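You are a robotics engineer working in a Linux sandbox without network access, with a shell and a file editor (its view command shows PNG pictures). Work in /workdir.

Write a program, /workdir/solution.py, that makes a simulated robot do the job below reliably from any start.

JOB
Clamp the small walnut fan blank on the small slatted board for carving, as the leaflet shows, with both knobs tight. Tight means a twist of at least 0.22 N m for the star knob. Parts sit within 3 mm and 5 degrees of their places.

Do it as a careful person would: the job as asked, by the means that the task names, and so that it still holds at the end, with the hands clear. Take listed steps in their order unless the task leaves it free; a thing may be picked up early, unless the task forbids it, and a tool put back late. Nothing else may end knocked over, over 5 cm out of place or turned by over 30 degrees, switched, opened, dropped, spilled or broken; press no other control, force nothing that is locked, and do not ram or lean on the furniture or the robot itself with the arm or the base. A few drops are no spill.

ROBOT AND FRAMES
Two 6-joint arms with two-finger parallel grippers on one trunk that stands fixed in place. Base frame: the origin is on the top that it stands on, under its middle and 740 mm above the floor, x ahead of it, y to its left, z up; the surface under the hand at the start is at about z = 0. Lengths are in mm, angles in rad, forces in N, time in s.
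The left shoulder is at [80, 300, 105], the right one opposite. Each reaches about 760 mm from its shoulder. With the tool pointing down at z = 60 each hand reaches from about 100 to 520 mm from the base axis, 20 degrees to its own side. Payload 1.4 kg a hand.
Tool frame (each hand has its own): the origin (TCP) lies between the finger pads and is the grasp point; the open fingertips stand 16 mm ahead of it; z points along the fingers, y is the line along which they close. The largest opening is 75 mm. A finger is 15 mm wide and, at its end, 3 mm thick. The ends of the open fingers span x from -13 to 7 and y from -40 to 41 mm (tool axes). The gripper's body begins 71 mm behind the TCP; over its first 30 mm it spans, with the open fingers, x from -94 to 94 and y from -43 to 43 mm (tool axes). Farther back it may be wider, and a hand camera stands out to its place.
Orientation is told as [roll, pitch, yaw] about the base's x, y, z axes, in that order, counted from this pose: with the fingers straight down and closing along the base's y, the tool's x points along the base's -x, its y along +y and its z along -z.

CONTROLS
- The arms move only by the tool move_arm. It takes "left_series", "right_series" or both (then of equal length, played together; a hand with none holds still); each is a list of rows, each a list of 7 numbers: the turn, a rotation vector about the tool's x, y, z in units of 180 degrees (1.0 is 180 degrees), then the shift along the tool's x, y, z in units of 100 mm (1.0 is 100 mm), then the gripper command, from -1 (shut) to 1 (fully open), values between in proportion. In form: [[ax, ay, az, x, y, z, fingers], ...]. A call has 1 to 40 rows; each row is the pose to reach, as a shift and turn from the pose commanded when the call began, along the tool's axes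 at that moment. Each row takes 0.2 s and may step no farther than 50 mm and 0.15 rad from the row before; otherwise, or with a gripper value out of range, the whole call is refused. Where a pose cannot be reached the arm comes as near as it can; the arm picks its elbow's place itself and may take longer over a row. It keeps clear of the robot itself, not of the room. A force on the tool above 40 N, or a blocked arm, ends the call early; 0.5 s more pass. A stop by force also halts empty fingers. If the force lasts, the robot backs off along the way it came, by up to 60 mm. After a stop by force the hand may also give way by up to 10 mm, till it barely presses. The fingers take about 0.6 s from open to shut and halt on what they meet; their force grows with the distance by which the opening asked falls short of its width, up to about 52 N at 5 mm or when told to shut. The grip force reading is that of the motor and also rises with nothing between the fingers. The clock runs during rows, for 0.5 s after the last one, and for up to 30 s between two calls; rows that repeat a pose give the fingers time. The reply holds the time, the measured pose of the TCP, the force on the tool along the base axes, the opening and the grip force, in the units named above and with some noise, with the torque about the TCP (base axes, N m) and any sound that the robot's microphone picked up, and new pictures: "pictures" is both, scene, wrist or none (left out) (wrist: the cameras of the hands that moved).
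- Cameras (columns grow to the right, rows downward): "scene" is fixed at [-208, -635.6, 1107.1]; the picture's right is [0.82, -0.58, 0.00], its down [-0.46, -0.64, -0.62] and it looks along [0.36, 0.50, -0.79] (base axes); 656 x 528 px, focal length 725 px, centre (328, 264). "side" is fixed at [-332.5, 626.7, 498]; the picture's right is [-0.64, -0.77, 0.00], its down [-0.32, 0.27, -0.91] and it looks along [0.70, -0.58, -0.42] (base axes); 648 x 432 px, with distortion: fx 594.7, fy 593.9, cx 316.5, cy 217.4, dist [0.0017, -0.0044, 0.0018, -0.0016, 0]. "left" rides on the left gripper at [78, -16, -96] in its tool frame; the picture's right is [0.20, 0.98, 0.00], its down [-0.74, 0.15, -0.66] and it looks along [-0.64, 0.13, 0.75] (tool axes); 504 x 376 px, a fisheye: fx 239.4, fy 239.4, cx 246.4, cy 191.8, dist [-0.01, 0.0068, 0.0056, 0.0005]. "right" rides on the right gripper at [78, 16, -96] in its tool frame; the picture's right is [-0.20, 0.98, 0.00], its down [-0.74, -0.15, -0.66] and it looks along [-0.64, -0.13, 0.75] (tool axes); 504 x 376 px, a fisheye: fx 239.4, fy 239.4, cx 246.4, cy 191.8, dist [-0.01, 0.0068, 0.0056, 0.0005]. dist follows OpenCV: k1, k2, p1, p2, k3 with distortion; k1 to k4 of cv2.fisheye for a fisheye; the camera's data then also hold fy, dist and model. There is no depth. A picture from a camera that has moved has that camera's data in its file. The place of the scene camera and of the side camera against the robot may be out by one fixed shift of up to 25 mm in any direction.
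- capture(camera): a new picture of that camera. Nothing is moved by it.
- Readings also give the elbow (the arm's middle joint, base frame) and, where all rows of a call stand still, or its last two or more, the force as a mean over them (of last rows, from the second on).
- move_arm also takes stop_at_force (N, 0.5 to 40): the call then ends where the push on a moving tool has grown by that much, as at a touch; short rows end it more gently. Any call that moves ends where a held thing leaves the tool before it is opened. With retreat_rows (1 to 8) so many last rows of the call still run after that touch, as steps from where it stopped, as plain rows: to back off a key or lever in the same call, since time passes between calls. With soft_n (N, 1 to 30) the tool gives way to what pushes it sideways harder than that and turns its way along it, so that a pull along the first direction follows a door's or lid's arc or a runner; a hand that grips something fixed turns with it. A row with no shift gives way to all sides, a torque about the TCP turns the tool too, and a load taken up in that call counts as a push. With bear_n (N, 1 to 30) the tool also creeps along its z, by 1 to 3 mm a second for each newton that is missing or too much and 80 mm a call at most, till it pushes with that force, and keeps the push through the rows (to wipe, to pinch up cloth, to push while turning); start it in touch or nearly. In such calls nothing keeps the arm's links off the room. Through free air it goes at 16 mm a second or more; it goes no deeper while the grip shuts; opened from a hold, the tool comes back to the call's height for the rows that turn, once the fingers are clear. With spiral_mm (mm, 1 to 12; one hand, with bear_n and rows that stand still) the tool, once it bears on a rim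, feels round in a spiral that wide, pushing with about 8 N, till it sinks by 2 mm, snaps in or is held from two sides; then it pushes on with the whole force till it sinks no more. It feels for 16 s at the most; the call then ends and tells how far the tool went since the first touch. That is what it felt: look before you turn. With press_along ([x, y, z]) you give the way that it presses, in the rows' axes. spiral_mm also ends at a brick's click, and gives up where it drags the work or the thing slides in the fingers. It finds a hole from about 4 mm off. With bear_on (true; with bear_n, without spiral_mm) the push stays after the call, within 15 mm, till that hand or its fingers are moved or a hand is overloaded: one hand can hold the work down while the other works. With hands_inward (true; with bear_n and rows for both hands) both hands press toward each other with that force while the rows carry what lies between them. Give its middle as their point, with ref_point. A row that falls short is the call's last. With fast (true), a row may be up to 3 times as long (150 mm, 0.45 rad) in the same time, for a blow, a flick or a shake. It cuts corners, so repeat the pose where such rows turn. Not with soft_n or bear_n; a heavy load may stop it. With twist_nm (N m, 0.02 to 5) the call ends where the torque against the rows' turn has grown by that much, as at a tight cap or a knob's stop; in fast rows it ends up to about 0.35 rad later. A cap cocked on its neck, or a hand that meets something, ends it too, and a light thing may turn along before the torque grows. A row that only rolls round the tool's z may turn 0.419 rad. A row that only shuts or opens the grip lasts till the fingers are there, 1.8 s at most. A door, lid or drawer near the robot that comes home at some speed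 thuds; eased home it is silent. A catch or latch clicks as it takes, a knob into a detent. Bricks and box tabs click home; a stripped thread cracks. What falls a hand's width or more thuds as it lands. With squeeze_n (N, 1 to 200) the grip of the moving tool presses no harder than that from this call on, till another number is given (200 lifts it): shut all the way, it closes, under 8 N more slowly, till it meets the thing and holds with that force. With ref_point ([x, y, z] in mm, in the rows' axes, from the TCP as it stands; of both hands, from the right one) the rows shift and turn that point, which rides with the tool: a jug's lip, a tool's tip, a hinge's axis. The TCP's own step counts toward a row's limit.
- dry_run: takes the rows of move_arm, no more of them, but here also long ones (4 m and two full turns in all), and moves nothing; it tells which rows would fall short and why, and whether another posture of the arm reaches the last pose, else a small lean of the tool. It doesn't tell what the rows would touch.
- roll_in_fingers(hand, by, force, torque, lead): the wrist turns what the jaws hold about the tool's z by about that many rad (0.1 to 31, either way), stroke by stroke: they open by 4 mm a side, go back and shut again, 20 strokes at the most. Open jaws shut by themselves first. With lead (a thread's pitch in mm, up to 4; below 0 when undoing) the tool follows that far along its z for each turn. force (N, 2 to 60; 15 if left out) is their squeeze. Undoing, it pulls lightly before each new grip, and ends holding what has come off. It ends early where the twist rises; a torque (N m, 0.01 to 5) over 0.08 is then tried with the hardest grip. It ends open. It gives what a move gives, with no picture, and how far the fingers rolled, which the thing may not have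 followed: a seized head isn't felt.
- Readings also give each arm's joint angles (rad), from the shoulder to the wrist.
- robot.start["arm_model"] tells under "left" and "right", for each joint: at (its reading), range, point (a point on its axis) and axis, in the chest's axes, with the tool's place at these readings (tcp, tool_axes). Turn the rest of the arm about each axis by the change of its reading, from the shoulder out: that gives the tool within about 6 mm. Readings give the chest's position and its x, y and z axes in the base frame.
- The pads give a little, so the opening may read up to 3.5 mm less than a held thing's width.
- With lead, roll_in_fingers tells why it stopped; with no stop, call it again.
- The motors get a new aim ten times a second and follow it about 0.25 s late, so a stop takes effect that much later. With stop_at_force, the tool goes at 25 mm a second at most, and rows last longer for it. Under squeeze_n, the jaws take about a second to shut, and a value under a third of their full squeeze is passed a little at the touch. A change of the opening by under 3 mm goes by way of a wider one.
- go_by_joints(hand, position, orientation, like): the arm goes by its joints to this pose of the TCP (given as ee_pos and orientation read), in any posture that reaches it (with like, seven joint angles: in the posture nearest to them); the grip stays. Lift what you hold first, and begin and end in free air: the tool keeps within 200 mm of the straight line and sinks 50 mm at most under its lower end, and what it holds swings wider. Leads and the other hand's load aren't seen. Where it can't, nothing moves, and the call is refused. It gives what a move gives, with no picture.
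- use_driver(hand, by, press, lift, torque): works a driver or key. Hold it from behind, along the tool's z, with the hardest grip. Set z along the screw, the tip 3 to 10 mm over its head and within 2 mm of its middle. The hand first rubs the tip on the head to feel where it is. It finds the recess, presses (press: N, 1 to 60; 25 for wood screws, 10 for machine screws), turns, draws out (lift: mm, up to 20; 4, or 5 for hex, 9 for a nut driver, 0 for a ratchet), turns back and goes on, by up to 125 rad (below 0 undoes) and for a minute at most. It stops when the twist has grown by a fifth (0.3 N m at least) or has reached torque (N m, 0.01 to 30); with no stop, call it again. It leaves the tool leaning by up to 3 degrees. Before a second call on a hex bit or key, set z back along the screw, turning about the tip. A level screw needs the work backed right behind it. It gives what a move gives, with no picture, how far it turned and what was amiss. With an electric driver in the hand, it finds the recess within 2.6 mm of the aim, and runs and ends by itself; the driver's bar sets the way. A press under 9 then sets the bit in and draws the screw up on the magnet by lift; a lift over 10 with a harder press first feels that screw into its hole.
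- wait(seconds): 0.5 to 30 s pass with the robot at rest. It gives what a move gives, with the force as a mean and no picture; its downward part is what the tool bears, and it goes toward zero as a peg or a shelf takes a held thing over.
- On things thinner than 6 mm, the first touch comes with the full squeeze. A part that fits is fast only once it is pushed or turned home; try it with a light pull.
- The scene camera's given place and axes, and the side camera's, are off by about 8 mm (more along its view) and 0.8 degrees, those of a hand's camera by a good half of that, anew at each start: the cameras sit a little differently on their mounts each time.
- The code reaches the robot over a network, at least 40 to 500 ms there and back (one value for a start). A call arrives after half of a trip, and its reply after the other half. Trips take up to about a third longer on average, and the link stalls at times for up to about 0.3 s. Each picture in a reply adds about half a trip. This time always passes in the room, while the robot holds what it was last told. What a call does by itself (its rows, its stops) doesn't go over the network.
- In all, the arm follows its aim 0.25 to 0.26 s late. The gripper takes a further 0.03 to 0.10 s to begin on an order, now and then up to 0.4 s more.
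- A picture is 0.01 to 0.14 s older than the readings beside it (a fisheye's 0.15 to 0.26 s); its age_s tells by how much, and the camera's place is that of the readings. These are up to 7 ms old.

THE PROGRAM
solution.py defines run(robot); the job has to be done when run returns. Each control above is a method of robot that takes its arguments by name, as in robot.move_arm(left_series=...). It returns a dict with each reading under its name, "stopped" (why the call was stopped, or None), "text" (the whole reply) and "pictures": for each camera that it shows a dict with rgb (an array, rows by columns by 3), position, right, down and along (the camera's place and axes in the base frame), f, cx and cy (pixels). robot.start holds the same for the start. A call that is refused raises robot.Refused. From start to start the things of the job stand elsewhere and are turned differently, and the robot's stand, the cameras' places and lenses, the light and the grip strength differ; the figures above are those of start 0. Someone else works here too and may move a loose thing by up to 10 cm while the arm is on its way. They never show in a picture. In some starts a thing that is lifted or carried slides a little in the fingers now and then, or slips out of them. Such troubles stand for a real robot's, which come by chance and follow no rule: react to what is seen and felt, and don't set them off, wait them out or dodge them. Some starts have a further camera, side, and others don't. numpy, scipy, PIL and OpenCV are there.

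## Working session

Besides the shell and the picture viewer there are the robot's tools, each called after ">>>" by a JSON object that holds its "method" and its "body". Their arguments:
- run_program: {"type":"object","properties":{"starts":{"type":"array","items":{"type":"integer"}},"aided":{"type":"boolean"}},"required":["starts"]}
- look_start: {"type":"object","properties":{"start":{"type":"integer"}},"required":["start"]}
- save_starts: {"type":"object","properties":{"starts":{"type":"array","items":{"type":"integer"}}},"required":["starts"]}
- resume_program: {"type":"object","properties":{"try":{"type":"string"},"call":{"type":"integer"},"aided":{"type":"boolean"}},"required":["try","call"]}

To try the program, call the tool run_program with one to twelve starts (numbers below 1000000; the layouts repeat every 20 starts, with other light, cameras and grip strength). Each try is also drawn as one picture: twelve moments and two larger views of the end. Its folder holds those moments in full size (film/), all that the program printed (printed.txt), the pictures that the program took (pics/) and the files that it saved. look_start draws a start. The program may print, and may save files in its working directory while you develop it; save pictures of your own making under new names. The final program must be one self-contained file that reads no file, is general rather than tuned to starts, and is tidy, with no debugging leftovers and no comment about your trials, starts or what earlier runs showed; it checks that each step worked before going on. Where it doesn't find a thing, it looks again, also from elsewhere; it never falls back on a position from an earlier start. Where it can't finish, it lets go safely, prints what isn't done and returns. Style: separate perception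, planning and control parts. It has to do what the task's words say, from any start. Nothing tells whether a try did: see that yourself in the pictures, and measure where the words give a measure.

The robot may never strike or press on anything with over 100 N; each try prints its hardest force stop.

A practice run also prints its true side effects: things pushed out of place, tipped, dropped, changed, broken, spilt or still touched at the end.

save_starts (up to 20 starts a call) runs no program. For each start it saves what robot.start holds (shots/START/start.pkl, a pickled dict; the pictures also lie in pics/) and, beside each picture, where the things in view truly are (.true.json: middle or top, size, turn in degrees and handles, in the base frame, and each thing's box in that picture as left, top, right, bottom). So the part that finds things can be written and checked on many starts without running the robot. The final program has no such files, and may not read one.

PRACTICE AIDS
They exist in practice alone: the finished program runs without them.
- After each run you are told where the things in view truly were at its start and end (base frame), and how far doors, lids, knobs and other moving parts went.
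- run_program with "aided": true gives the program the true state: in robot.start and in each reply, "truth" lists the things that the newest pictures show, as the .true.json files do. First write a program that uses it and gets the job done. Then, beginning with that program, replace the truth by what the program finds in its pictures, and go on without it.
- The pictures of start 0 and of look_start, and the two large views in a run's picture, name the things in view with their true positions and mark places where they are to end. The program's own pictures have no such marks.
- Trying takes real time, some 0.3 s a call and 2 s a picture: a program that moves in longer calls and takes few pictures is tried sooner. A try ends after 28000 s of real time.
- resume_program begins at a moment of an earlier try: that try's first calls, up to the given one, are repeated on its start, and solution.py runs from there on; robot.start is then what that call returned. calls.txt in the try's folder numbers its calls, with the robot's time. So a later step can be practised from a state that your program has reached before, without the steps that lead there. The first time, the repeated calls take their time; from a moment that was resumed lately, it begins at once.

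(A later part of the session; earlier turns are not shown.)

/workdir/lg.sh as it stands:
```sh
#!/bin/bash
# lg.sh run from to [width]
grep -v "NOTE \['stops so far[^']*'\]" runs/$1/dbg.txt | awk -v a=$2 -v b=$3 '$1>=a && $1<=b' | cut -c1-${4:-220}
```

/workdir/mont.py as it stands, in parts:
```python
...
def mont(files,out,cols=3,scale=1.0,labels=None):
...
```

>>> {"method": "run_program", "body": {"starts": [40,41,42,43,44,46,47,48], "aided": true}}

```text
start 40: the program ran to its end; ended at 2451 s after 1418 calls; force stops 0; side effects: none; picture: runs/016_start40/film.png
truly, at the start (base frame, mm): small slatted board middle [350.0, 30.0, 34.0], turned -90.0 degrees; small walnut fan blank middle [398.0, 320.0, 20.0], turned -90.0 degrees; pine bench dog middle [247.0, 252.0, 19.0], turned 138.0 degrees; pine bench dog middle [194.0, 375.0, 19.0], turned -38.0 degrees; pine bench dog middle [216.0, 134.0, 19.0], turned -46.0 degrees; hold-down clamp middle [400.0, -305.0, 20.0], turned 156.0 degrees; hold-down clamp middle [202.0, -174.0, 8.0], turned 168.0 degrees; star knob middle [233.0, -318.0, 13.0], turned 64.0 degrees; star knob middle [382.0, -228.0, 22.0], turned -114.0 degrees; blank board middle [360.0, 320.0, 14.0], turned -90.0 degrees; clamp board middle [353.0, -259.0, 16.0], turned -92.0 degrees; green t-shirt middle [408.0, -460.0, 44.0], its own corners (two of the hem, then the upper outer ends) [[400.0, -366.0, 3.0], [427.0, -470.0, 2.0], [279.0, -379.0, 12.0], [467.0, -391.0, 1.0]], the middle of its top edge [376.0, -570.0, 4.0], 12% lying open; blue duster middle [284.0, 524.0, 15.0], its own corners [[260.0, 517.0, 6.0], [215.0, 492.0, 1.0], [394.0, 495.0, 1.0], [390.0, 620.0, 1.0]], 35% lying open; yellow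 duster middle [601.0, 471.0, 17.0], its own corners [[516.0, 501.0, 1.0], [499.0, 463.0, 1.0], [676.0, 467.0, 1.0], [649.0, 538.0, 3.0]], 29% lying open; clamping leaflet middle [600.0, 76.0, 133.0], turned -89.0 degrees
truly, at the end (base frame, mm): small slatted board middle [350.0, 31.0, 34.0], turned -90.0 degrees; small walnut fan blank middle [346.0, 30.0, 38.0], turned -90.0 degrees; pine bench dog middle [409.0, 31.0, 28.0], turned -33.0 degrees; pine bench dog middle [385.0, 100.0, 28.0], turned -20.0 degrees; pine bench dog middle [385.0, -40.0, 28.0], turned -165.0 degrees; hold-down clamp middle [328.0, 138.0, 44.0], turned -90.0 degrees; hold-down clamp middle [328.0, -77.0, 44.0], turned 90.0 degrees; star knob middle [328.0, 144.0, 74.0], turned 4.0 degrees; star knob middle [327.0, -82.0, 74.0], turned 117.0 degrees; green t-shirt middle [408.0, -460.0, 44.0], its own corners (two of the hem, then the upper outer ends) [[400.0, -366.0, 4.0], [427.0, -470.0, 2.0], [279.0, -379.0, 12.0], [467.0, -391.0, 1.0]], the middle of its top edge [376.0, -570.0, 4.0], 12% lying open; blank board middle [360.0, 320.0, 14.0], turned -90.0 degrees; blue duster middle [284.0, 524.0, 15.0], its own corners [[260.0, 517.0, 6.0], [215.0, 492.0, 1.0], [394.0, 495.0, 1.0], [390.0, 620.0, 1.0]], 35% lying open; clamp board middle [353.0, -259.0, 16.0], turned -92.0 degrees; yellow duster middle [601.0, 471.0, 17.0], its own corners [[516.0, 501.0, 1.0], [499.0, 463.0, 1.0], [676.0, 467.0, 1.0], [649.0, 538.0, 3.0]], 29% lying open
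Setback: the bench dog does not sit in its place
Setback: the bench dog is not where it was
Setback: the bench dog is not where it was
Setback: the bench dog is not where it was
Setback: no way to get hold of the bench dog
Setback: the bench dog is not where it was
Setback: the clamp is not where it was
Setback: a clamp is nowhere to be seen
Setback: the clamp is not where it was
The blank is clamped and both knobs are tight.

start 41: the program ran to its end; ended at 1330 s after 774 calls; force stops 0; side effects: none; picture: runs/016_start41/film.png
truly, at the start (base frame, mm): small slatted board middle [350.0, 180.0, 34.0], turned -90.0 degrees; small walnut fan blank middle [495.0, 493.0, 18.0], turned -166.0 degrees; pine bench dog middle [251.0, 577.0, 19.0], turned 89.0 degrees; pine bench dog middle [196.0, 499.0, 19.0], turned -65.0 degrees; pine bench dog middle [469.0, 195.0, 19.0], turned -39.0 degrees; hold-down clamp middle [215.0, 83.0, 8.0], turned 49.0 degrees; hold-down clamp middle [210.0, -115.0, 8.0], turned -59.0 degrees; star knob middle [466.0, -66.0, 13.0], turned -97.0 degrees; star knob middle [428.0, -135.0, 14.0], turned -130.0 degrees; green t-shirt middle [408.0, -309.0, 43.0], its own corners (two of the hem, then the upper outer ends) [[400.0, -216.0, 3.0], [427.0, -320.0, 2.0], [278.0, -230.0, 12.0], [467.0, -241.0, 1.0]], the middle of its top edge [376.0, -420.0, 4.0], 12% lying open; blank board middle [361.0, 477.0, 14.0], turned -89.0 degrees; clamp board middle [336.0, -105.0, 16.0], turned -84.0 degrees; clamping leaflet middle [605.0, 180.0, 133.0], turned -90.0 degrees; yellow duster middle [606.0, 621.0, 18.0], its own corners [[516.0, 651.0, 1.0], [503.0, 599.0, 1.0], [708.0, 597.0, 1.0], [640.0, 694.0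, 4.0]], 32% lying open; blue duster middle [284.0, 674.0, 15.0], its own corners [[260.0, 667.0, 6.0], [215.0, 642.0, 1.0], [394.0, 645.0, 1.0], [390.0, 770.0, 1.0]], 35% lying open
truly, at the end (base frame, mm): small slatted board middle [350.0, 180.0, 34.0], turned -90.0 degrees; small walnut fan blank middle [346.0, 180.0, 38.0], turned -91.0 degrees; pine bench dog middle [409.0, 180.0, 28.0], turned 42.0 degrees; pine bench dog middle [385.0, 250.0, 28.0], turned 26.0 degrees; pine bench dog middle [385.0, 110.0, 28.0], turned -82.0 degrees; hold-down clamp middle [327.0, 288.0, 44.0], turned -91.0 degrees; hold-down clamp middle [327.0, 73.0, 44.0], turned 90.0 degrees; star knob middle [327.0, 67.0, 74.0], turned -151.0 degrees; star knob middle [327.0, 293.0, 74.0], turned 84.0 degrees; green t-shirt middle [408.0, -309.0, 42.0], its own corners (two of the hem, then the upper outer ends) [[400.0, -216.0, 3.0], [427.0, -320.0, 2.0], [278.0, -230.0, 12.0], [467.0, -241.0, 1.0]], the middle of its top edge [376.0, -420.0, 4.0], 12% lying open; blank board middle [361.0, 477.0, 14.0], turned -89.0 degrees; blue duster middle [283.0, 674.0, 15.0], its own corners [[260.0, 667.0, 6.0], [215.0, 642.0, 1.0], [394.0, 645.0, 1.0], [390.0, 770.0, 1.0]], 35% lying open; clamp board middle [336.0, -105.0, 16.0], turned -84.0 degrees; clamping leaflet middle [605.0, 180.0, 133.0], turned -90.0 degrees
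truly, parts that move: mailer right front ear turns from 90 (shut) to 0 (open) degrees: -0 at the start, -0 to -0 on the way, -0 at the end; door lever turns from 0 (shut) to 40 (open) degrees: -0 at the start, -0 to -0 on the way, -0 at the end
Setback: the star knob is not where it was
The blank is clamped and both knobs are tight.

start 42: the program ran to its end; ended at 988 s after 620 calls; force stops 0; side effects: none; picture: runs/016_start42/film.png
truly, at the start (base frame, mm): small slatted board middle [360.0, 128.0, 34.0], turned -86.0 degrees; small walnut fan blank middle [428.0, 477.0, 20.0], turned 168.0 degrees; pine bench dog middle [207.0, 373.0, 19.0], turned 63.0 degrees; pine bench dog middle [273.0, 538.0, 28.0], turned 34.0 degrees; pine bench dog middle [202.0, 482.0, 19.0], turned -118.0 degrees; hold-down clamp middle [214.0, -217.0, 8.0], turned -96.0 degrees; hold-down clamp middle [284.0, -186.0, 26.0], turned 90.0 degrees; star knob middle [350.0, -191.0, 22.0], turned 0.0 degrees; star knob middle [215.0, -54.0, 13.0], turned 33.0 degrees; blue duster middle [284.0, 624.0, 15.0], its own corners [[260.0, 617.0, 6.0], [215.0, 592.0, 1.0], [394.0, 595.0, 1.0], [390.0, 720.0, 1.0]], 35% lying open; clamp board middle [340.0, -155.0, 16.0], turned -90.0 degrees; green t-shirt middle [408.0, -360.0, 44.0], its own corners (two of the hem, then the upper outer ends) [[400.0, -266.0, 3.0], [427.0, -370.0, 2.0], [279.0, -279.0, 12.0], [467.0, -291.0, 1.0]], the middle of its top edge [376.0, -470.0, 4.0], 12% lying open; blank board middle [363.0, 427.0, 14.0], turned -94.0 degrees; clamping leaflet middle [592.0, 75.0, 133.0], turned -95.0 degrees; yellow duster middle [601.0, 571.0, 17.0], its own corners [[516.0, 601.0,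 1.0], [499.0, 563.0, 1.0], [676.0, 567.0, 1.0], [649.0, 638.0, 3.0]], 29% lying open
truly, at the end (base frame, mm): small slatted board middle [360.0, 129.0, 34.0], turned -87.0 degrees; small walnut fan blank middle [356.0, 128.0, 38.0], turned -87.0 degrees; pine bench dog middle [398.0, 61.0, 28.0], turned -151.0 degrees; pine bench dog middle [391.0, 200.0, 28.0], turned -40.0 degrees; pine bench dog middle [417.0, 132.0, 28.0], turned 16.0 degrees; hold-down clamp middle [331.0, 234.0, 44.0], turned -89.0 degrees; hold-down clamp middle [342.0, 19.0, 44.0], turned 92.0 degrees; star knob middle [343.0, 14.0, 74.0], turned -125.0 degrees; star knob middle [330.0, 240.0, 74.0], turned -119.0 degrees; green t-shirt middle [408.0, -360.0, 44.0], its own corners (two of the hem, then the upper outer ends) [[400.0, -266.0, 3.0], [427.0, -370.0, 2.0], [279.0, -279.0, 12.0], [467.0, -291.0, 1.0]], the middle of its top edge [376.0, -470.0, 4.0], 12% lying open; blank board middle [363.0, 427.0, 14.0], turned -94.0 degrees; blue duster middle [284.0, 624.0, 15.0], its own corners [[260.0, 617.0, 6.0], [215.0, 592.0, 1.0], [394.0, 595.0, 1.0], [390.0, 720.0, 1.0]], 35% lying open; clamp board middle [340.0, -155.0, 16.0], turned -90.0 degrees
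The blank is clamped and both knobs are tight.

start 43: the program ran to its end; ended at 1228 s after 540 calls; force stops 0; side effects: none; picture: runs/016_start43/film.png
truly, at the start (base frame, mm): small slatted board middle [350.0, -70.0, 34.0], turned -90.0 degrees; small walnut fan blank middle [419.0, 225.0, 20.0], turned 171.0 degrees; pine bench dog middle [246.0, 208.0, 19.0], turned -160.0 degrees; pine bench dog middle [207.0, 17.0, 19.0], turned -65.0 degrees; pine bench dog middle [252.0, 282.0, 19.0], turned -122.0 degrees; hold-down clamp middle [457.0, -358.0, 11.0], turned -72.0 degrees; hold-down clamp middle [209.0, -450.0, 8.0], turned -158.0 degrees; star knob middle [193.0, -340.0, 13.0], turned 42.0 degrees; star knob middle [320.0, -320.0, 22.0], turned -72.0 degrees; clamp board middle [340.0, -355.0, 16.0], turned -90.0 degrees; blank board middle [360.0, 220.0, 14.0], turned -90.0 degrees; blue duster middle [284.0, 424.0, 15.0], its own corners [[260.0, 417.0, 6.0], [215.0, 392.0, 1.0], [394.0, 395.0, 1.0], [390.0, 520.0, 1.0]], 35% lying open; yellow duster middle [601.0, 371.0, 17.0], its own corners [[516.0, 401.0, 1.0], [499.0, 363.0, 1.0], [676.0, 367.0, 1.0], [649.0, 438.0, 3.0]], 29% lying open; clamping leaflet middle [578.0, -89.0, 133.0], turned -90.0 degrees; green t-shirt middle [408.0, -560.0, 44.0], its own corners (two of the hem, then the upper outer ends) [[400.0, -466.0, 3.0], [427.0, -570.0, 2.0], [279.0, -479.0, 12.0], [467.0, -491.0, 1.0]], the middle of its top edge [376.0, -670.0, 4.0], 12% lying open
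truly, at the end (base frame, mm): small slatted board middle [350.0, -70.0, 34.0], turned -90.0 degrees; small walnut fan blank middle [346.0, -68.0, 38.0], turned -90.0 degrees; pine bench dog middle [385.0, 0.0, 28.0], turned 40.0 degrees; pine bench dog middle [384.0, -140.0, 28.0], turned 72.0 degrees; pine bench dog middle [409.0, -70.0, 28.0], turned 75.0 degrees; hold-down clamp middle [161.0, -93.0, 17.0], turned 122.0 degrees; hold-down clamp middle [327.0, -177.0, 44.0], turned 90.0 degrees; star knob middle [193.0, -340.0, 13.0], turned 42.0 degrees; star knob middle [320.0, -320.0, 22.0], turned -72.0 degrees; blue duster middle [284.0, 424.0, 15.0], its own corners [[260.0, 417.0, 6.0], [215.0, 392.0, 1.0], [394.0, 395.0, 1.0], [390.0, 520.0, 1.0]], 35% lying open; clamp board middle [340.0, -355.0, 16.0], turned -90.0 degrees; green t-shirt middle [408.0, -560.0, 44.0], its own corners (two of the hem, then the upper outer ends) [[400.0, -466.0, 3.0], [427.0, -570.0, 2.0], [279.0, -479.0, 12.0], [467.0, -491.0, 1.0]], the middle of its top edge [376.0, -670.0, 4.0], 12% lying open; blank board middle [360.0, 220.0, 14.0], turned -90.0 degrees; yellow duster middle [601.0, 371.0, 17.0], its own corners [[516.0, 401.0, 1.0], [499.0, 363.0, 1.0], [676.0, 367.0, 1.0], [649.0, 438.0, 3.0]], 29% lying open
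Setback: the bench dog is not where it was
Setback: the fan blank does not sit in its place
Setback: no way to get hold of the clamp
Setback: no way to get hold of the clamp
Setback: no way to get hold of the clamp
Setback: no way to get hold of the clamp
Setback: no way to get hold of the clamp
Setback: no way to get hold of the clamp
Setback: no way to get hold of the clamp
Setback: no way to get hold of the clamp
Setback: no way to get hold of the clamp
Setback: no way to get hold of the clamp
Not done: clamp not fitted; star knob not fitted; star knob not fitted; star knob not tight; star knob not tight.

start 44: the program ran to its end; ended at 1370 s after 834 calls; force stops 0; side effects: none; picture: runs/016_start44/film.png
truly, at the start (base frame, mm): small slatted board middle [350.0, -70.0, 34.0], turned -90.0 degrees; small walnut fan blank middle [397.0, 235.0, 20.0], turned -90.0 degrees; pine bench dog middle [290.0, 174.0, 29.0], turned 106.0 degrees; pine bench dog middle [223.0, 3.0, 19.0], turned 140.0 degrees; pine bench dog middle [243.0, 240.0, 19.0], turned 131.0 degrees; hold-down clamp middle [425.0, -418.0, 13.0], turned -2.0 degrees; hold-down clamp middle [199.0, -382.0, 8.0], turned 177.0 degrees; star knob middle [475.0, -323.0, 13.0], turned 49.0 degrees; star knob middle [214.0, -459.0, 13.0], turned 153.0 degrees; blank board middle [359.0, 235.0, 14.0], turned -90.0 degrees; clamp board middle [340.0, -355.0, 16.0], turned -90.0 degrees; blue duster middle [284.0, 424.0, 15.0], its own corners [[260.0, 417.0, 6.0], [215.0, 392.0, 1.0], [394.0, 395.0, 1.0], [390.0, 520.0, 1.0]], 35% lying open; yellow duster middle [601.0, 371.0, 17.0], its own corners [[516.0, 401.0, 1.0], [499.0, 363.0, 1.0], [676.0, 367.0, 1.0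], [649.0, 438.0, 3.0]], 29% lying open; green t-shirt middle [408.0, -560.0, 44.0], its own corners (two of the hem, then the upper outer ends) [[400.0, -466.0, 3.0], [427.0, -570.0, 2.0], [279.0, -479.0, 12.0], [467.0, -491.0, 1.0]], the middle of its top edge [376.0, -670.0, 4.0], 12% lying open; clamping leaflet middle [582.0, -70.0, 133.0], turned -90.0 degrees; folded green t-shirt middle [474.0, -484.0, -271.0], turned -89.0 degrees
truly, at the end (base frame, mm): small slatted board middle [351.0, -69.0, 34.0], turned -90.0 degrees; small walnut fan blank middle [347.0, -71.0, 38.0], turned -91.0 degrees; pine bench dog middle [386.0, -1.0, 28.0], turned 55.0 degrees; pine bench dog middle [385.0, -140.0, 28.0], turned -82.0 degrees; pine bench dog middle [409.0, -70.0, 28.0], turned -54.0 degrees; hold-down clamp middle [329.0, 38.0, 44.0], turned -91.0 degrees; hold-down clamp middle [327.0, -176.0, 44.0], turned 90.0 degrees; star knob middle [329.0, 44.0, 74.0], turned -100.0 degrees; star knob middle [327.0, -182.0, 74.0], turned 159.0 degrees; blue duster middle [284.0, 424.0, 15.0], its own corners [[260.0, 417.0, 6.0], [215.0, 392.0, 1.0], [394.0, 395.0, 1.0], [390.0, 520.0, 1.0]], 35% lying open; clamp board middle [340.0, -355.0, 16.0], turned -90.0 degrees; blank board middle [359.0, 235.0, 14.0], turned -90.0 degrees; green t-shirt middle [408.0, -560.0, 44.0], its own corners (two of the hem, then the upper outer ends) [[400.0, -466.0, 3.0], [427.0, -570.0, 2.0], [279.0, -479.0, 12.0], [467.0, -491.0, 1.0]], the middle of its top edge [376.0, -670.0, 4.0], 12% lying open; yellow duster middle [601.0, 371.0, 17.0], its own corners [[516.0, 401.0, 1.0], [499.0, 363.0, 1.0], [676.0, 367.0, 1.0], [649.0, 438.0, 3.0]], 29% lying open
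Setback: the bench dog is not where it was
Setback: the star knob does not go into its place
The blank is clamped and both knobs are tight.

start 46: the program ran to its end; ended at 900 s after 594 calls; force stops 0; side effects: none; picture: runs/016_start46/film.png
truly, at the start (base frame, mm): small slatted board middle [300.0, -8.0, 34.0], turned 3.0 degrees; small walnut fan blank middle [400.0, 313.0, 20.0], turned -92.0 degrees; pine bench dog middle [217.0, 399.0, 19.0], turned -160.0 degrees; pine bench dog middle [223.0, 340.0, 19.0], turned 112.0 degrees; pine bench dog middle [198.0, 195.0, 19.0], turned -145.0 degrees; hold-down clamp middle [475.0, -216.0, 8.0], turned 24.0 degrees; hold-down clamp middle [383.0, -197.0, 17.0], turned 166.0 degrees; star knob middle [227.0, -164.0, 13.0], turned 172.0 degrees; star knob middle [231.0, -248.0, 13.0], turned -25.0 degrees; blank board middle [362.0, 314.0, 14.0], turned -92.0 degrees; clamp board middle [360.0, -242.0, 16.0], turned -81.0 degrees; green t-shirt middle [408.0, -460.0, 44.0], its own corners (two of the hem, then the upper outer ends) [[400.0, -366.0, 3.0], [427.0, -470.0, 2.0], [279.0, -379.0, 12.0], [467.0, -391.0, 1.0]], the middle of its top edge [376.0, -570.0, 4.0], 12% lying open; blue duster middle [284.0, 524.0, 15.0], its own corners [[260.0, 517.0, 6.0], [215.0, 492.0, 1.0], [394.0, 495.0, 1.0], [390.0, 620.0, 1.0]], 35% lying open; yellow duster middle [601.0, 471.0, 17.0], its own corners [[516.0, 501.0, 1.0], [499.0, 463.0, 1.0], [676.0, 467.0, 1.0], [649.0, 538.0, 3.0]], 29% lying open; clamping leaflet middle [589.0, 73.0, 133.0], turned -87.0 degrees; folded green t-shirt middle [474.0, -384.0, -271.0], turned -89.0 degrees
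truly, at the end (base frame, mm): small slatted board middle [300.0, -7.0, 34.0], turned 3.0 degrees; small walnut fan blank middle [299.0, -10.0, 38.0], turned 3.0 degrees; pine bench dog middle [228.0, 24.0, 28.0], turned 102.0 degrees; pine bench dog middle [367.0, 32.0, 28.0], turned 109.0 degrees; pine bench dog middle [296.0, 52.0, 28.0], turned 78.0 degrees; hold-down clamp middle [193.0, -35.0, 44.0], turned 3.0 degrees; hold-down clamp middle [408.0, -24.0, 44.0], turned -177.0 degrees; star knob middle [188.0, -36.0, 74.0], turned 141.0 degrees; star knob middle [414.0, -24.0, 74.0], turned 116.0 degrees; green t-shirt middle [408.0, -460.0, 44.0], its own corners (two of the hem, then the upper outer ends) [[400.0, -366.0, 3.0], [427.0, -470.0, 2.0], [279.0, -379.0, 12.0], [467.0, -391.0, 1.0]], the middle of its top edge [376.0, -570.0, 4.0], 12% lying open; blank board middle [362.0, 314.0, 14.0], turned -92.0 degrees; blue duster middle [284.0, 524.0, 15.0], its own corners [[260.0, 517.0, 6.0], [215.0, 492.0, 1.0], [394.0, 495.0, 1.0], [390.0, 620.0, 1.0]], 35% lying open; clamp board middle [360.0, -242.0, 16.0], turned -81.0 degrees; yellow duster middle [601.0, 471.0, 17.0], its own corners [[516.0, 501.0, 1.0], [499.0, 463.0, 1.0], [676.0, 467.0, 1.0], [649.0, 538.0, 3.0]], 29% lying open
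truly, parts that move: mailer right front ear turns from 90 (shut) to 0 (open) degrees: -0 at the start, -0 to -0 on the way, -0 at the end
The blank is clamped and both knobs are tight.

start 47: the program ran to its end; ended at 1080 s after 719 calls; force stops 0; side effects: none; picture: runs/016_start47/film.png
truly, at the start (base frame, mm): small slatted board middle [312.0, -162.0, 34.0], turned 178.0 degrees; small walnut fan blank middle [393.0, 107.0, 20.0], turned -92.0 degrees; pine bench dog middle [205.0, 130.0, 19.0], turned -95.0 degrees; pine bench dog middle [212.0, 55.0, 19.0], turned -57.0 degrees; pine bench dog middle [480.0, 156.0, 19.0], turned -22.0 degrees; hold-down clamp middle [219.0, -350.0, 8.0], turned -97.0 degrees; hold-down clamp middle [213.0, -433.0, 8.0], turned 24.0 degrees; star knob middle [417.0, -346.0, 13.0], turned 36.0 degrees; star knob middle [451.0, -478.0, 13.0], turned -83.0 degrees; blue duster middle [284.0, 324.0, 15.0], its own corners [[260.0, 317.0, 6.0], [215.0, 292.0, 1.0], [394.0, 295.0, 1.0], [390.0, 420.0, 1.0]], 35% lying open; clamp board middle [340.0, -455.0, 16.0], turned -90.0 degrees; blank board middle [355.0, 108.0, 14.0], turned -92.0 degrees; clamping leaflet middle [596.0, -176.0, 133.0], turned -89.0 degrees; yellow duster middle [601.0, 271.0, 17.0], its own corners [[516.0, 301.0, 1.0], [499.0, 263.0, 1.0], [676.0, 267.0, 1.0], [649.0, 338.0, 3.0]], 29% lying open; green t-shirt middle [408.0, -660.0, 44.0], its own corners (two of the hem, then the upper outer ends) [[400.0, -566.0, 3.0], [427.0, -670.0, 2.0], [279.0, -579.0, 12.0], [467.0, -591.0, 1.0]], the middle of its top edge [376.0, -770.0, 4.0], 12% lying open
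truly, at the end (base frame, mm): small slatted board middle [312.0, -161.0, 34.0], turned 177.0 degrees; small walnut fan blank middle [311.0, -157.0, 38.0], turned 177.0 degrees; pine bench dog middle [380.0, -199.0, 28.0], turned -131.0 degrees; pine bench dog middle [309.0, -219.0, 28.0], turned 71.0 degrees; pine bench dog middle [240.0, -192.0, 28.0], turned -48.0 degrees; hold-down clamp middle [420.0, -144.0, 44.0], turned 177.0 degrees; hold-down clamp middle [205.0, -132.0, 44.0], turned -2.0 degrees; star knob middle [200.0, -132.0, 74.0], turned -52.0 degrees; star knob middle [425.0, -144.0, 74.0], turned -161.0 degrees; blue duster middle [284.0, 324.0, 15.0], its own corners [[260.0, 317.0, 6.0], [214.0, 291.0, 1.0], [394.0, 295.0, 1.0], [390.0, 420.0, 1.0]], 35% lying open; clamp board middle [340.0, -455.0, 16.0], turned -90.0 degrees; green t-shirt middle [408.0, -660.0, 44.0], its own corners (two of the hem, then the upper outer ends) [[400.0, -566.0, 3.0], [427.0, -670.0, 2.0], [279.0, -579.0, 12.0], [467.0, -591.0, 1.0]], the middle of its top edge [376.0, -770.0, 4.0], 12% lying open; blank board middle [353.0, 106.0, 14.0], turned -91.0 degrees; clamping leaflet middle [596.0, -176.0, 133.0], turned -89.0 degrees; yellow duster middle [601.0, 271.0, 17.0], its own corners [[516.0, 301.0, 1.0], [499.0, 263.0, 1.0], [676.0, 267.0, 1.0], [649.0, 338.0, 3.0]], 29% lying open
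Setback: the bench dog does not go into its place
The blank is clamped and both knobs are tight.

start 48: the program ran to its end; ended at 1138 s after 670 calls; force stops 0; side effects: none; picture: runs/016_start48/film.png
truly, at the start (base frame, mm): small slatted board middle [348.0, 27.0, 34.0], turned -88.0 degrees; small walnut fan blank middle [456.0, 337.0, 19.0], turned 168.0 degrees; pine bench dog middle [353.0, 346.0, 28.0], turned -3.0 degrees; pine bench dog middle [196.0, 254.0, 19.0], turned 120.0 degrees; pine bench dog middle [218.0, 119.0, 19.0], turned 129.0 degrees; hold-down clamp middle [222.0, -263.0, 8.0], turned 71.0 degrees; hold-down clamp middle [170.0, -156.0, 8.0], turned 104.0 degrees; star knob middle [454.0, -306.0, 13.0], turned 35.0 degrees; star knob middle [340.0, -182.0, 22.0], turned -47.0 degrees; blank board middle [346.0, 316.0, 14.0], turned -89.0 degrees; clamp board middle [340.0, -255.0, 16.0], turned -90.0 degrees; green t-shirt middle [408.0, -460.0, 44.0], its own corners (two of the hem, then the upper outer ends) [[400.0, -366.0, 3.0], [427.0, -470.0, 2.0], [279.0, -379.0, 12.0], [467.0, -391.0, 1.0]], the middle of its top edge [376.0, -570.0, 4.0], 12% lying open; blue duster middle [284.0, 524.0, 15.0], its own corners [[260.0, 517.0, 6.0], [215.0, 492.0, 1.0], [394.0, 495.0, 1.0], [390.0, 620.0, 1.0]], 35% lying open; yellow duster middle [601.0, 471.0, 17.0], its own corners [[516.0, 501.0, 1.0], [499.0, 463.0, 1.0], [676.0, 467.0, 1.0], [649.0, 538.0, 3.0]], 29% lying open; clamping leaflet middle [579.0, 13.0, 133.0], turned -88.0 degrees; folded green t-shirt middle [474.0, -384.0, -271.0], turned -89.0 degrees
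truly, at the end (base frame, mm): small slatted board middle [348.0, 27.0, 34.0], turned -89.0 degrees; small walnut fan blank middle [343.0, 27.0, 38.0], turned -89.0 degrees; pine bench dog middle [384.0, -42.0, 28.0], turned 135.0 degrees; pine bench dog middle [406.0, 28.0, 28.0], turned -44.0 degrees; pine bench dog middle [381.0, 97.0, 28.0], turned 2.0 degrees; hold-down clamp middle [327.0, -81.0, 44.0], turned 92.0 degrees; hold-down clamp middle [323.0, 133.0, 44.0], turned -88.0 degrees; star knob middle [322.0, 139.0, 74.0], turned -112.0 degrees; star knob middle [328.0, -87.0, 74.0], turned 170.0 degrees; green t-shirt middle [408.0, -460.0, 44.0], its own corners (two of the hem, then the upper outer ends) [[400.0, -366.0, 4.0], [427.0, -470.0, 2.0], [279.0, -379.0, 12.0], [467.0, -391.0, 1.0]], the middle of its top edge [376.0, -570.0, 4.0], 12% lying open; blank board middle [346.0, 316.0, 14.0], turned -89.0 degrees; blue duster middle [284.0, 524.0, 15.0], its own corners [[260.0, 517.0, 6.0], [215.0, 492.0, 1.0], [394.0, 495.0, 1.0], [390.0, 620.0, 1.0]], 35% lying open; clamp board middle [340.0, -255.0, 16.0], turned -90.0 degrees; yellow duster middle [601.0, 471.0, 17.0], its own corners [[516.0, 501.0, 1.0], [499.0, 463.0, 1.0], [676.0, 467.0, 1.0], [649.0, 538.0, 3.0]], 29% lying open
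The blank is clamped and both knobs are tight.
```

```bash
cd /workdir && cp -r src exp/src016
g(){ grep -E "PLAN|MISHAP|FOUND|SURVEY|ANYWHERE|END|MOVED" runs/016_start$1/dbg.txt | cut -c1-${2:-190}; }; g 43 | head -24; echo; g 40
```

```text
83 t153 SURVEY [350.4 -70.2] -90.0 4 ['[419.8 224.9 18.8]', '[253.3 283.1 19.0]', '[247.3 208.7 19.0]', '[207.2 16.8 19.0]', '[210.7 -451.3 7.9]', '[457.8 -359.0 10.8]', '[321.1 -320.6 21.1]
83 t153 PLAN bench dog right goal 2 cost0.9 g [0.0 0.0 37.0] [0.0 0.0 -1.0] w 24 46.0 from [207.2 16.8 19.0] T0 y-30 to [384.9 -139.7 28.0] T0 y134
86 t187 MISHAP the bench dog is not where it was
101 t218 FOUND bench dog [211.1 -64.2 12.0] T90 y11 err[-0.9 -0.2 0.0] T90 y3
101 t218 PLAN bench dog left goal 1 cost1.0 g [0.0 0.0 37.0] [0.0 0.0 -1.0] w 24 46.0 from [247.3 208.7 19.0] T0 y0 to [384.9 -0.7 28.0] T0 y-150
127 t267 PLAN bench dog left goal 0 cost1.3 g [1.6 0.0 36.9] [-0.2 0.0 -1.0] w 24 46.0 from [253.3 283.1 19.0] T0 y2 to [408.8 -70.2 28.0] T0 y-165
153 t312 PLAN bench dog left goal None cost7.9 g [7.7 0.0 37.2] [-0.6 0.0 -0.8] w 24 46.0 from [211.1 -64.2 12.0] T90 y-174 to [190.0 140.0 19.0] T0 y-120
185 t383 FOUND bench dog [189.6 138.5 19.0] T0 y4 err[-0.4 -0.5 0.0] T0 y-100
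185 t383 PLAN bench dog right goal 0 cost1.0 g [1.6 0.0 36.9] [-0.2 0.0 -1.0] w 24 46.0 from [189.6 138.5 19.0] T0 y-40 to [384.9 -139.7 28.0] T0 y134
213 t438 PLAN fan blank left goal 0 cost3.7 g [-64.9 31.7 20.8] [0.0 0.0 -1.0] w 58 75.0 from [419.8 224.9 18.8] T0 y171 to [345.9 -70.2 37.8] T0 y-90
289 t572 MISHAP the fan blank does not sit in its place
302 t601 FOUND fan blank [345.1 -67.7 37.8] T0 y-90 err[-0.9 0.3 -0.2] T0 y-90
302 t601 PLAN clamp right goal 1 cost0.8 g [-4.5 0.0 35.8] [0.5 0.0 -0.9] w 22 44.0 from [210.7 -451.3 7.9] T18 y-157 to [327.3 -178.4 43.8] T0 y89
327 t646 PLAN clamp right goal None cost20.9 g [-8.0 -9.0 28.0] [0.0 1.0 0.0] w 12 34.0 from [457.8 -359.0 10.8] T90 y-72 to [190.0 -140.0 10.8] T89 y119
359 t714 FOUND clamp [190.8 -141.5 12.8] T98 y119 err[0.8 -0.5 1.8] T90 y120
359 t714 PLAN clamp right goal None cost16.8 g [38.5 -7.8 28.0] [-0.5 0.9 0.0] w 12 23.0 from [190.8 -141.5 12.8] T98 y119 to [190.0 -70.0 40.7] T89 y29
389 t784 FOUND clamp [191.0 -75.6 40.7] T90 y-49 err[-0.0 -0.6 -0.3] T90 y-161
389 t784 PLAN clamp right goal None cost8.6 g [4.0 0.0 28.0] [-1.0 0.0 -0.0] w 22 44.0 from [191.0 -75.6 40.7] T90 y-49 to [190.0 -140.0 40.7] T89 y-59
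422 t858 FOUND clamp [160.9 -93.9 16.8] T180 y122 err[-0.1 -0.9 -0.1] T180 y122
422 t858 PLAN clamp left goal 0 costinf g [-27.0 0.0 24.0] [0.0 0.0 1.0] w 22 44.0 from [160.9 -93.9 16.8] T180 y122 to [327.4 38.0 43.8] T0 y-90
422 t858 MISHAP no way to get hold of the clamp
435 t900 FOUND clamp [160.8 -93.8 16.8] T179 y121 err[-0.2 -0.8 -0.2] T180 y122
435 t900 PLAN clamp left goal 0 costinf g [-27.0 0.0 24.0] [0.0 0.0 1.0] w 22 44.0 from [160.8 -93.8 16.8] T179 y121 to [327.4 38.0 43.8] T0 y-90
435 t900 MISHAP no way to get hold of the clamp

84 t124 SURVEY [350.1 30.6] -90.1 4 ['[399.5 320.9 18.8]', '[195.5 375.9 19.0]', '[216.4 135.1 19.0]', '[248.8 252.7 19.0]', '[202.0 -174.5 7.9]', '[401.1 -306.3 18.8]', '[382.3 -227.4 21.1]
84 t124 PLAN bench dog left goal 1 cost0.9 g [0.0 0.0 37.0] [0.0 0.0 -1.0] w 24 46.0 from [216.4 135.1 19.0] T0 y4 to [384.7 100.1 28.0] T0 y74
130 t213 MISHAP the bench dog does not sit in its place
144 t243 FOUND bench dog [302.8 281.7 40.0] T90 y18 err[55.8 29.7 21.0] T0 y138
144 t243 PLAN bench dog left goal 1 cost1.0 g [1.6 0.0 36.9] [-0.2 0.0 -1.0] w 24 46.0 from [195.5 375.9 19.0] T0 y56 to [384.7 100.1 28.0] T0 y74
189 t318 PLAN bench dog left goal 0 cost1.3 g [1.6 0.0 40.9] [-0.2 0.0 -1.0] w 24 46.0 from [248.8 252.7 19.0] T0 y20 to [408.5 30.5 28.0] T0 y-150
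215 t354 PLAN bench dog left goal None cost7.8 g [-7.8 0.0 36.5] [0.9 0.0 -0.5] w 24 46.0 from [302.8 281.7 40.0] T90 y18 to [330.0 -210.0 28.0] T0 y-45
218 t366 MISHAP the bench dog is not where it was
231 t389 FOUND bench dog [422.8 209.4 27.0] T0 y0 err[38.8 109.4 -1.0] T0 y-20
231 t389 PLAN bench dog left goal 0 cost1.2 g [1.6 0.0 36.9] [-0.2 0.0 -1.0] w 24 46.0 from [422.8 209.4 27.0] T0 y89 to [384.5 -38.9 28.0] T0 y74
235 t401 MISHAP the bench dog is not where it was
248 t423 FOUND bench dog [300.7 254.7 40.0] T90 y-149 err[-83.3 154.7 12.0] T0 y-20
248 t423 PLAN bench dog left goal None cost9.1 g [-9.0 0.0 28.0] [1.0 0.0 -0.0] w 24 46.0 from [300.7 254.7 40.0] T90 y-149 to [190.0 70.0 12.0] T89 y-90
251 t439 MISHAP the bench dog is not where it was
265 t463 FOUND bench dog [414.5 201.2 12.0] T90 y-63 err[30.5 101.2 -16.0] T0 y-20
265 t463 PLAN bench dog left goal 0 costinf g [-0.0 0.0 24.0] [0.0 0.0 1.0] w 24 46.0 from [414.5 201.2 12.0] T90 y-63 to [384.5 -38.9 28.0] T0 y-90
265 t463 MISHAP no way to get hold of the bench dog
279 t501 FOUND bench dog [422.4 70.0 46.0] T180 y177 err[11.4 -5.0 7.0] T90 y67
279 t501 PLAN bench dog right goal None cost9.9 g [6.9 0.0 1.2] [-0.8 0.0 0.6] w 13.5 35.5 from [422.4 70.0 46.0] T180 y-77 to [190.0 -70.0 17.6] T112 y120
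285 t527 MISHAP the bench dog is not where it was
299 t552 FOUND bench dog [411.9 74.6 39.0] T90 y-26 err[0.9 -0.4 0.0] T90 y67
299 t552 PLAN bench dog left goal None cost11.2 g [-11.3 0.0 23.9] [0.9 0.0 0.3] w 24 35.0 from [411.9 74.6 39.0] T90 y-26 to [190.0 140.0 17.6] T112 y89
330 t614 FOUND bench dog [190.0 145.4 12.0] T90 y-87 err[1.0 1.4 0.0] T90 y0
330 t614 PLAN bench dog right goal 0 cost4.2 g [7.7 0.0 41.2] [-0.6 0.0 -0.8] w 24 46.0 from [190.0 145.4 12.0] T90 y20 to [384.5 -38.9 28.0] T0 y-90
375 t688 PLAN fan blank left goal 0 cost2.0 g [29.3 65.9 20.8] [0.0 0.0 -1.0] w 58 75.0 from [399.5 320.9 18.8] T0 y-90 to [345.6 30.6 37.8] T0 y-90
434 t759 PLAN clamp right goal 1 cost1.2 g [-15.0 0.0 31.5] [0.5 0.0 -0.9] w 22 44.0 from [202.0 -174.5 7.9] T18 y167 to [326.9 -77.5 43.8] T0 y89
472 t820 PLAN clamp right goal None cost17.3 g [4.3 -10.3 28.0] [-0.8 0.6 0.0] w 12 34.0 from [401.1 -306.3 18.8] T90 y155 to [190.0 -140.0 40.7] T89 y29
480 t837 MISHAP the clamp is not where it was
494 t863 FOUND clamp [399.8 -307.7 20.0] T81 y156 err[-0.2 -2.7 0.0] T90 y156
494 t863 PLAN clamp right goal None cost20.2 g [18.8 -6.9 28.0] [-0.6 0.8 0.0] w 12 23.0 from [399.8 -307.7 20.0] T81 y156 to [190.0 -140.0 40.7] T89 y29
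527 t929 ANYWHERE
720 t1280 MISHAP a clamp is nowhere to be seen
720 t1280 ANYWHERE
779 t1360 FOUND clamp [168.1 -99.4 10.8] T90 y130 err[0.1 -0.4 -0.2] T90 y131
779 t1360 PLAN clamp left goal None cost20.5 g [34.0 -9.0 28.0] [0.0 1.0 0.0] w 12 34.0 from [168.1 -99.4 10.8] T90 y130 to [380.0 280.0 19.8] T89 y90
814 t1429 FOUND clamp [380.7 282.7 18.8] T90 y90 err[1.7 0.7 -1.2] T90 y91
814 t1429 PLAN clamp left goal None cost15.0 g [38.5 -7.8 28.0] [-0.5 0.9 0.0] w 12 34.0 from [380.7 282.7 18.8] T90 y90 to [190.0 -140.0 40.7] T89 y180
851 t1502 ANYWHERE
910 t1587 FOUND clamp [190.2 -182.7 10.7] T90 y-88 err[-0.8 0.3 -0.3] T90 y-88
910 t1587 PLAN clamp right goal None cost17.0 g [25.3 -10.3 28.0] [-0.8 0.6 0.0] w 12 34.0 from [190.2 -182.7 10.7] T90 y-88 to [190.0 -70.0 40.7] T89 y29
919 t1611 MISHAP the clamp is not where it was
932 t1633 FOUND clamp [190.7 -183.2 10.7] T90 y-88 err[-0.3 -0.2 -0.3] T90 y-88
932 t1633 PLAN clamp right goal None cost19.2 g [42.0 -13.9 28.0] [-0.5 0.9 0.0] w 12 34.0 from [190.7 -183.2 10.7] T90 y-88 to [190.0 -140.0 40.7] T89 y29
964 t1699 ANYWHERE
1023 t1783 FOUND clamp [196.4 -138.4 40.7] T90 y-122 err[-3.6 0.6 -0.3] T90 y-129
1023 t1783 PLAN clamp right goal None cost8.8 g [3.9 0.0 27.3] [-1.0 0.0 0.2] w 22 44.0 from [196.4 -138.4 40.7] T90 y-122 to [190.0 -140.0 40.7] T89 y-59
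1056 t1849 FOUND clamp [190.4 -140.6 40.7] T90 y161 err[0.4 -0.6 -0.3] T90 y120
1056 t1849 PLAN clamp right goal 0 cost4.2 g [-6.1 0.0 33.8] [-0.8 0.0 -0.6] w 22 44.0 from [190.4 -140.6 40.7] T90 y161 to [327.2 138.9 43.8] T0 y-90
1094 t1916 PLAN star knob right goal 1 cost0.6 g [0.0 0.0 23.5] [0.0 0.0 -1.0] w 32 54.0 from [382.3 -227.4 21.1] T0 y66 to [326.9 -82.5 73.8] T0 y89
1248 t2169 PLAN star knob right goal 0 cost3.1 g [-2.0 0.0 23.0] [0.5 0.0 -0.9] w 32 54.0 from [234.6 -319.6 13.1] T0 y-56 to [327.2 143.9 73.8] T0 y89
1418 t2451 END [] cpu231
```

```bash
cd /workdir && ./lg.sh 016_start40 85 189 130 | grep -v -E "anchor True|ident"
```

```text
87 t154   sight bench dog 1 q0.71/37 moved [0.6 -0.5 -0.3] [217.0 134.6 18.7] T0 y3 err[1.0 0.6 -0.3] T0 y-46
88 t156     steer [-0.2 -0.3 1.5]
89 t157     steer [-0.0 -0.2 1.5]
90 t158     steer [0.1 0.4 -0.4]
92 t159   sight bench dog 2 q0.70/76 moved [0.0 -0.3 0.3] [217.0 134.4 19.0] T0 y3 err[1.0 0.4 0.0] T0 y-46
93 t160   gripped F[0.9 -0.8 0.8] w22.3
97 t167   inhand q0.67/14 [5.3 0.3 2.9 -0.1 -24.8 0.0] [383.6 103.1 64.8] T24 y74 err[0.6 2.1 -1.2] T1 y27
98 t169     steer [-0.2 -0.3 1.8]
100 t170   inhand q0.59/13 [-3.8 -0.2 9.4 0.1 2.1 0.0] [384.3 98.5 51.5] T1 y74 err[0.3 0.5 -12.5] T23 y24
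101 t172     steer [0.6 2.3 -2.4]
102 t173     steer [0.4 -0.0 0.1]
103 t175     at [0.8 -0.6 8.7] F[0.0 1.3 1.3] w22.3
103 t175     at [0.8 -0.6 8.7] F[0.0 1.3 1.3] w22.3
104 t177     at [0.3 -0.8 4.3] F[1.6 1.9 6.2] w22.3
104 t177   home False
104 t177     at [0.3 -0.8 4.3] F[1.6 1.9 6.2] w22.3
108 t181   inhand q0.52/12 [0.2 -0.4 0.2 0.2 -0.2 0.0] [384.6 100.0 62.5] T0 y75 err[0.6 0.0 -12.5] T22 y25
109 t182     steer [0.6 -0.2 2.0]
111 t183   inhand q0.55/13 [0.1 -0.1 0.1 0.0 -0.2 0.0] [385.5 99.7 61.8] T0 y74 err[1.5 -0.3 -12.2] T22 y25
112 t185     steer [-0.9 -0.0 1.2]
113 t186     steer [-0.3 -0.1 0.8]
114 t188     at [-0.3 -0.5 5.0] F[1.2 -0.5 2.2] w22.3
114 t188     at [-0.3 -0.5 5.0] F[1.2 -0.5 2.2] w22.3
115 t190     at [-0.4 -2.5 3.6] F[1.9 1.6 6.7] w22.3
115 t190   home True
120 t195   check bench dog 1 q0.22/10 moved [-0.3 2.5 -0.0] [383.7 101.9 32.2] T1 y73 err[-5.3 -7.1 -4.8] T55 y10
130 t213   check bench dog 3 q0.36/49 moved [0.2 0.5 -4.1] [384.2 99.9 28.2] T5 y75 err[-4.8 -9.1 -8.8] T55 y10
130 t213 MISHAP the bench dog does not sit in its place
144 t243 FOUND bench dog [302.8 281.7 40.0] T90 y18 err[55.8 29.7 21.0] T0 y138
144 t243    inplace False [-251.0 -106.1 12.0] [2.9 90.0 -2.9]
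144 t243    inplace False [-181.5 -82.2 12.0] [2.9 90.0 -2.9]
144 t243    inplace False [-320.5 -82.2 12.0] [2.9 90.0 -2.9]
144 t243 PLAN bench dog left goal 1 cost1.0 g [1.6 0.0 36.9] [-0.2 0.0 -1.0] w 24 46.0 from [195.5 375.9 19.0] T0 y56 to [384.7 10
148 t256   sight bench dog 1 q0.63/27 moved [0.0 0.3 -0.1] [195.6 376.3 18.9] T0 y55 err[1.6 1.3 -0.1] T0 y-38
149 t257     steer [-0.2 1.2 2.1]
150 t259     steer [-0.3 0.3 0.8]
151 t260     steer [0.3 1.0 -0.6]
153 t261   sight bench dog 2 q0.62/59 moved [0.4 0.6 -0.3] [196.0 376.8 18.6] T0 y55 err[2.0 1.8 -0.4] T0 y-38
154 t262   gripped F[1.7 1.2 1.3] w22.3
158 t268   inhand q0.77/16 [-0.9 0.2 -0.6 -0.0 1.0 0.0] [384.7 105.1 68.5] T1 y74 err[0.7 1.1 -1.5] T0 y-20
159 t270     steer [-0.3 0.5 4.6]
161 t271   inhand q0.67/15 [0.1 -0.0 -0.3 -0.0 0.4 -0.0] [384.3 100.0 65.2] T1 y74 err[0.3 1.0 -0.8] T1 y-20
162 t272     steer [-1.7 -1.7 2.8]
163 t273     steer [-1.6 -2.8 6.9]
165 t275     steer [-1.2 -2.9 1.5]
166 t276     steer [-1.8 -5.0 3.0]
168 t277     steer [-1.6 -4.2 -0.9]
169 t278     steer [-2.5 -5.2 1.5]
171 t282     at [-3.3 -10.4 16.5] F[0.8 -1.9 7.8] w22.3
172 t299   SPIRAL F[-1.4 0.5 6.7] w22.3 ['the left tool went since the first touch: [-0.1, -0.5, 0.0]']
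172 t299     at [-2.4 -11.6 16.4] F[-1.4 0.5 6.7] w22.3
172 t299     at [-2.4 -11.6 16.4] F[-1.4 0.5 6.7] w22.3
172 t299   home False
172 t299     at [-2.4 -11.6 16.4] F[-1.4 0.5 6.7] w22.3
177 t304   inhand q0.74/15 [0.1 -0.1 -0.3 0.0 -0.1 0.0] [383.6 100.2 66.1] T0 y74 err[0.6 1.2 -0.9] T1 y-20
178 t305     steer [0.2 0.0 2.1]
180 t306   inhand q0.75/16 [0.4 0.0 -0.4 0.1 0.1 0.0] [384.5 99.6 61.3] T0 y74 err[0.5 0.6 -0.7] T1 y-20
181 t308     steer [-0.5 -0.6 1.6]
182 t309     steer [-0.3 -0.5 -0.0]
183 t311     at [-0.3 -0.5 5.8] F[0.4 0.2 0.2] w22.3
183 t311     at [-0.3 -0.5 5.8] F[0.4 0.2 0.2] w22.3
184 t313     at [0.1 -0.2 0.2] F[1.2 -0.5 5.4] w22.3
184 t313   home True
189 t318   check bench dog 1 q0.66/33 moved [0.2 -0.3 0.4] [384.7 99.7 29.1] T0 y75 err[0.7 -0.3 1.1] T0 y-20
189 t318    inplace True [0.4 -0.0 1.1] [-0.9 -0.4 165.2]
189 t318 PLAN bench dog left goal 0 cost1.3 g [1.6 0.0 40.9] [-0.2 0.0 -1.0] w 24 46.0 from [248.8 252.7 19.0] T0 y20 to [408.5 30
```

```bash
cd /workdir && ls runs/016_start40/o*hand.jpg | head -5 && cat > crop.py <<'E'
"crop.py run n n ... : middle of overlay pictures"
import sys,glob,cv2;from mont import mont
ims=[];lab=[]
for a in sys.argv[1:]:
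    if 'start' in a:r=a;continue
    f=glob.glob(f'runs/{r}/o{int(a):03d}_*.jpg')[0];ims.append(cv2.imread(f)[120:500,270:730,::-1].copy());lab.append(r+' '+f.split('/')[-1])
mont(ims,'v/m.png',3,1,lab)
E
python3 crop.py 016_start40 92 97 100 108 158 161
```

```text
runs/016_start40/o097_hand.jpg
runs/016_start40/o100_hand.jpg
runs/016_start40/o1036_hand.jpg
runs/016_start40/o1070_hand.jpg
runs/016_start40/o1073_hand.jpg
```

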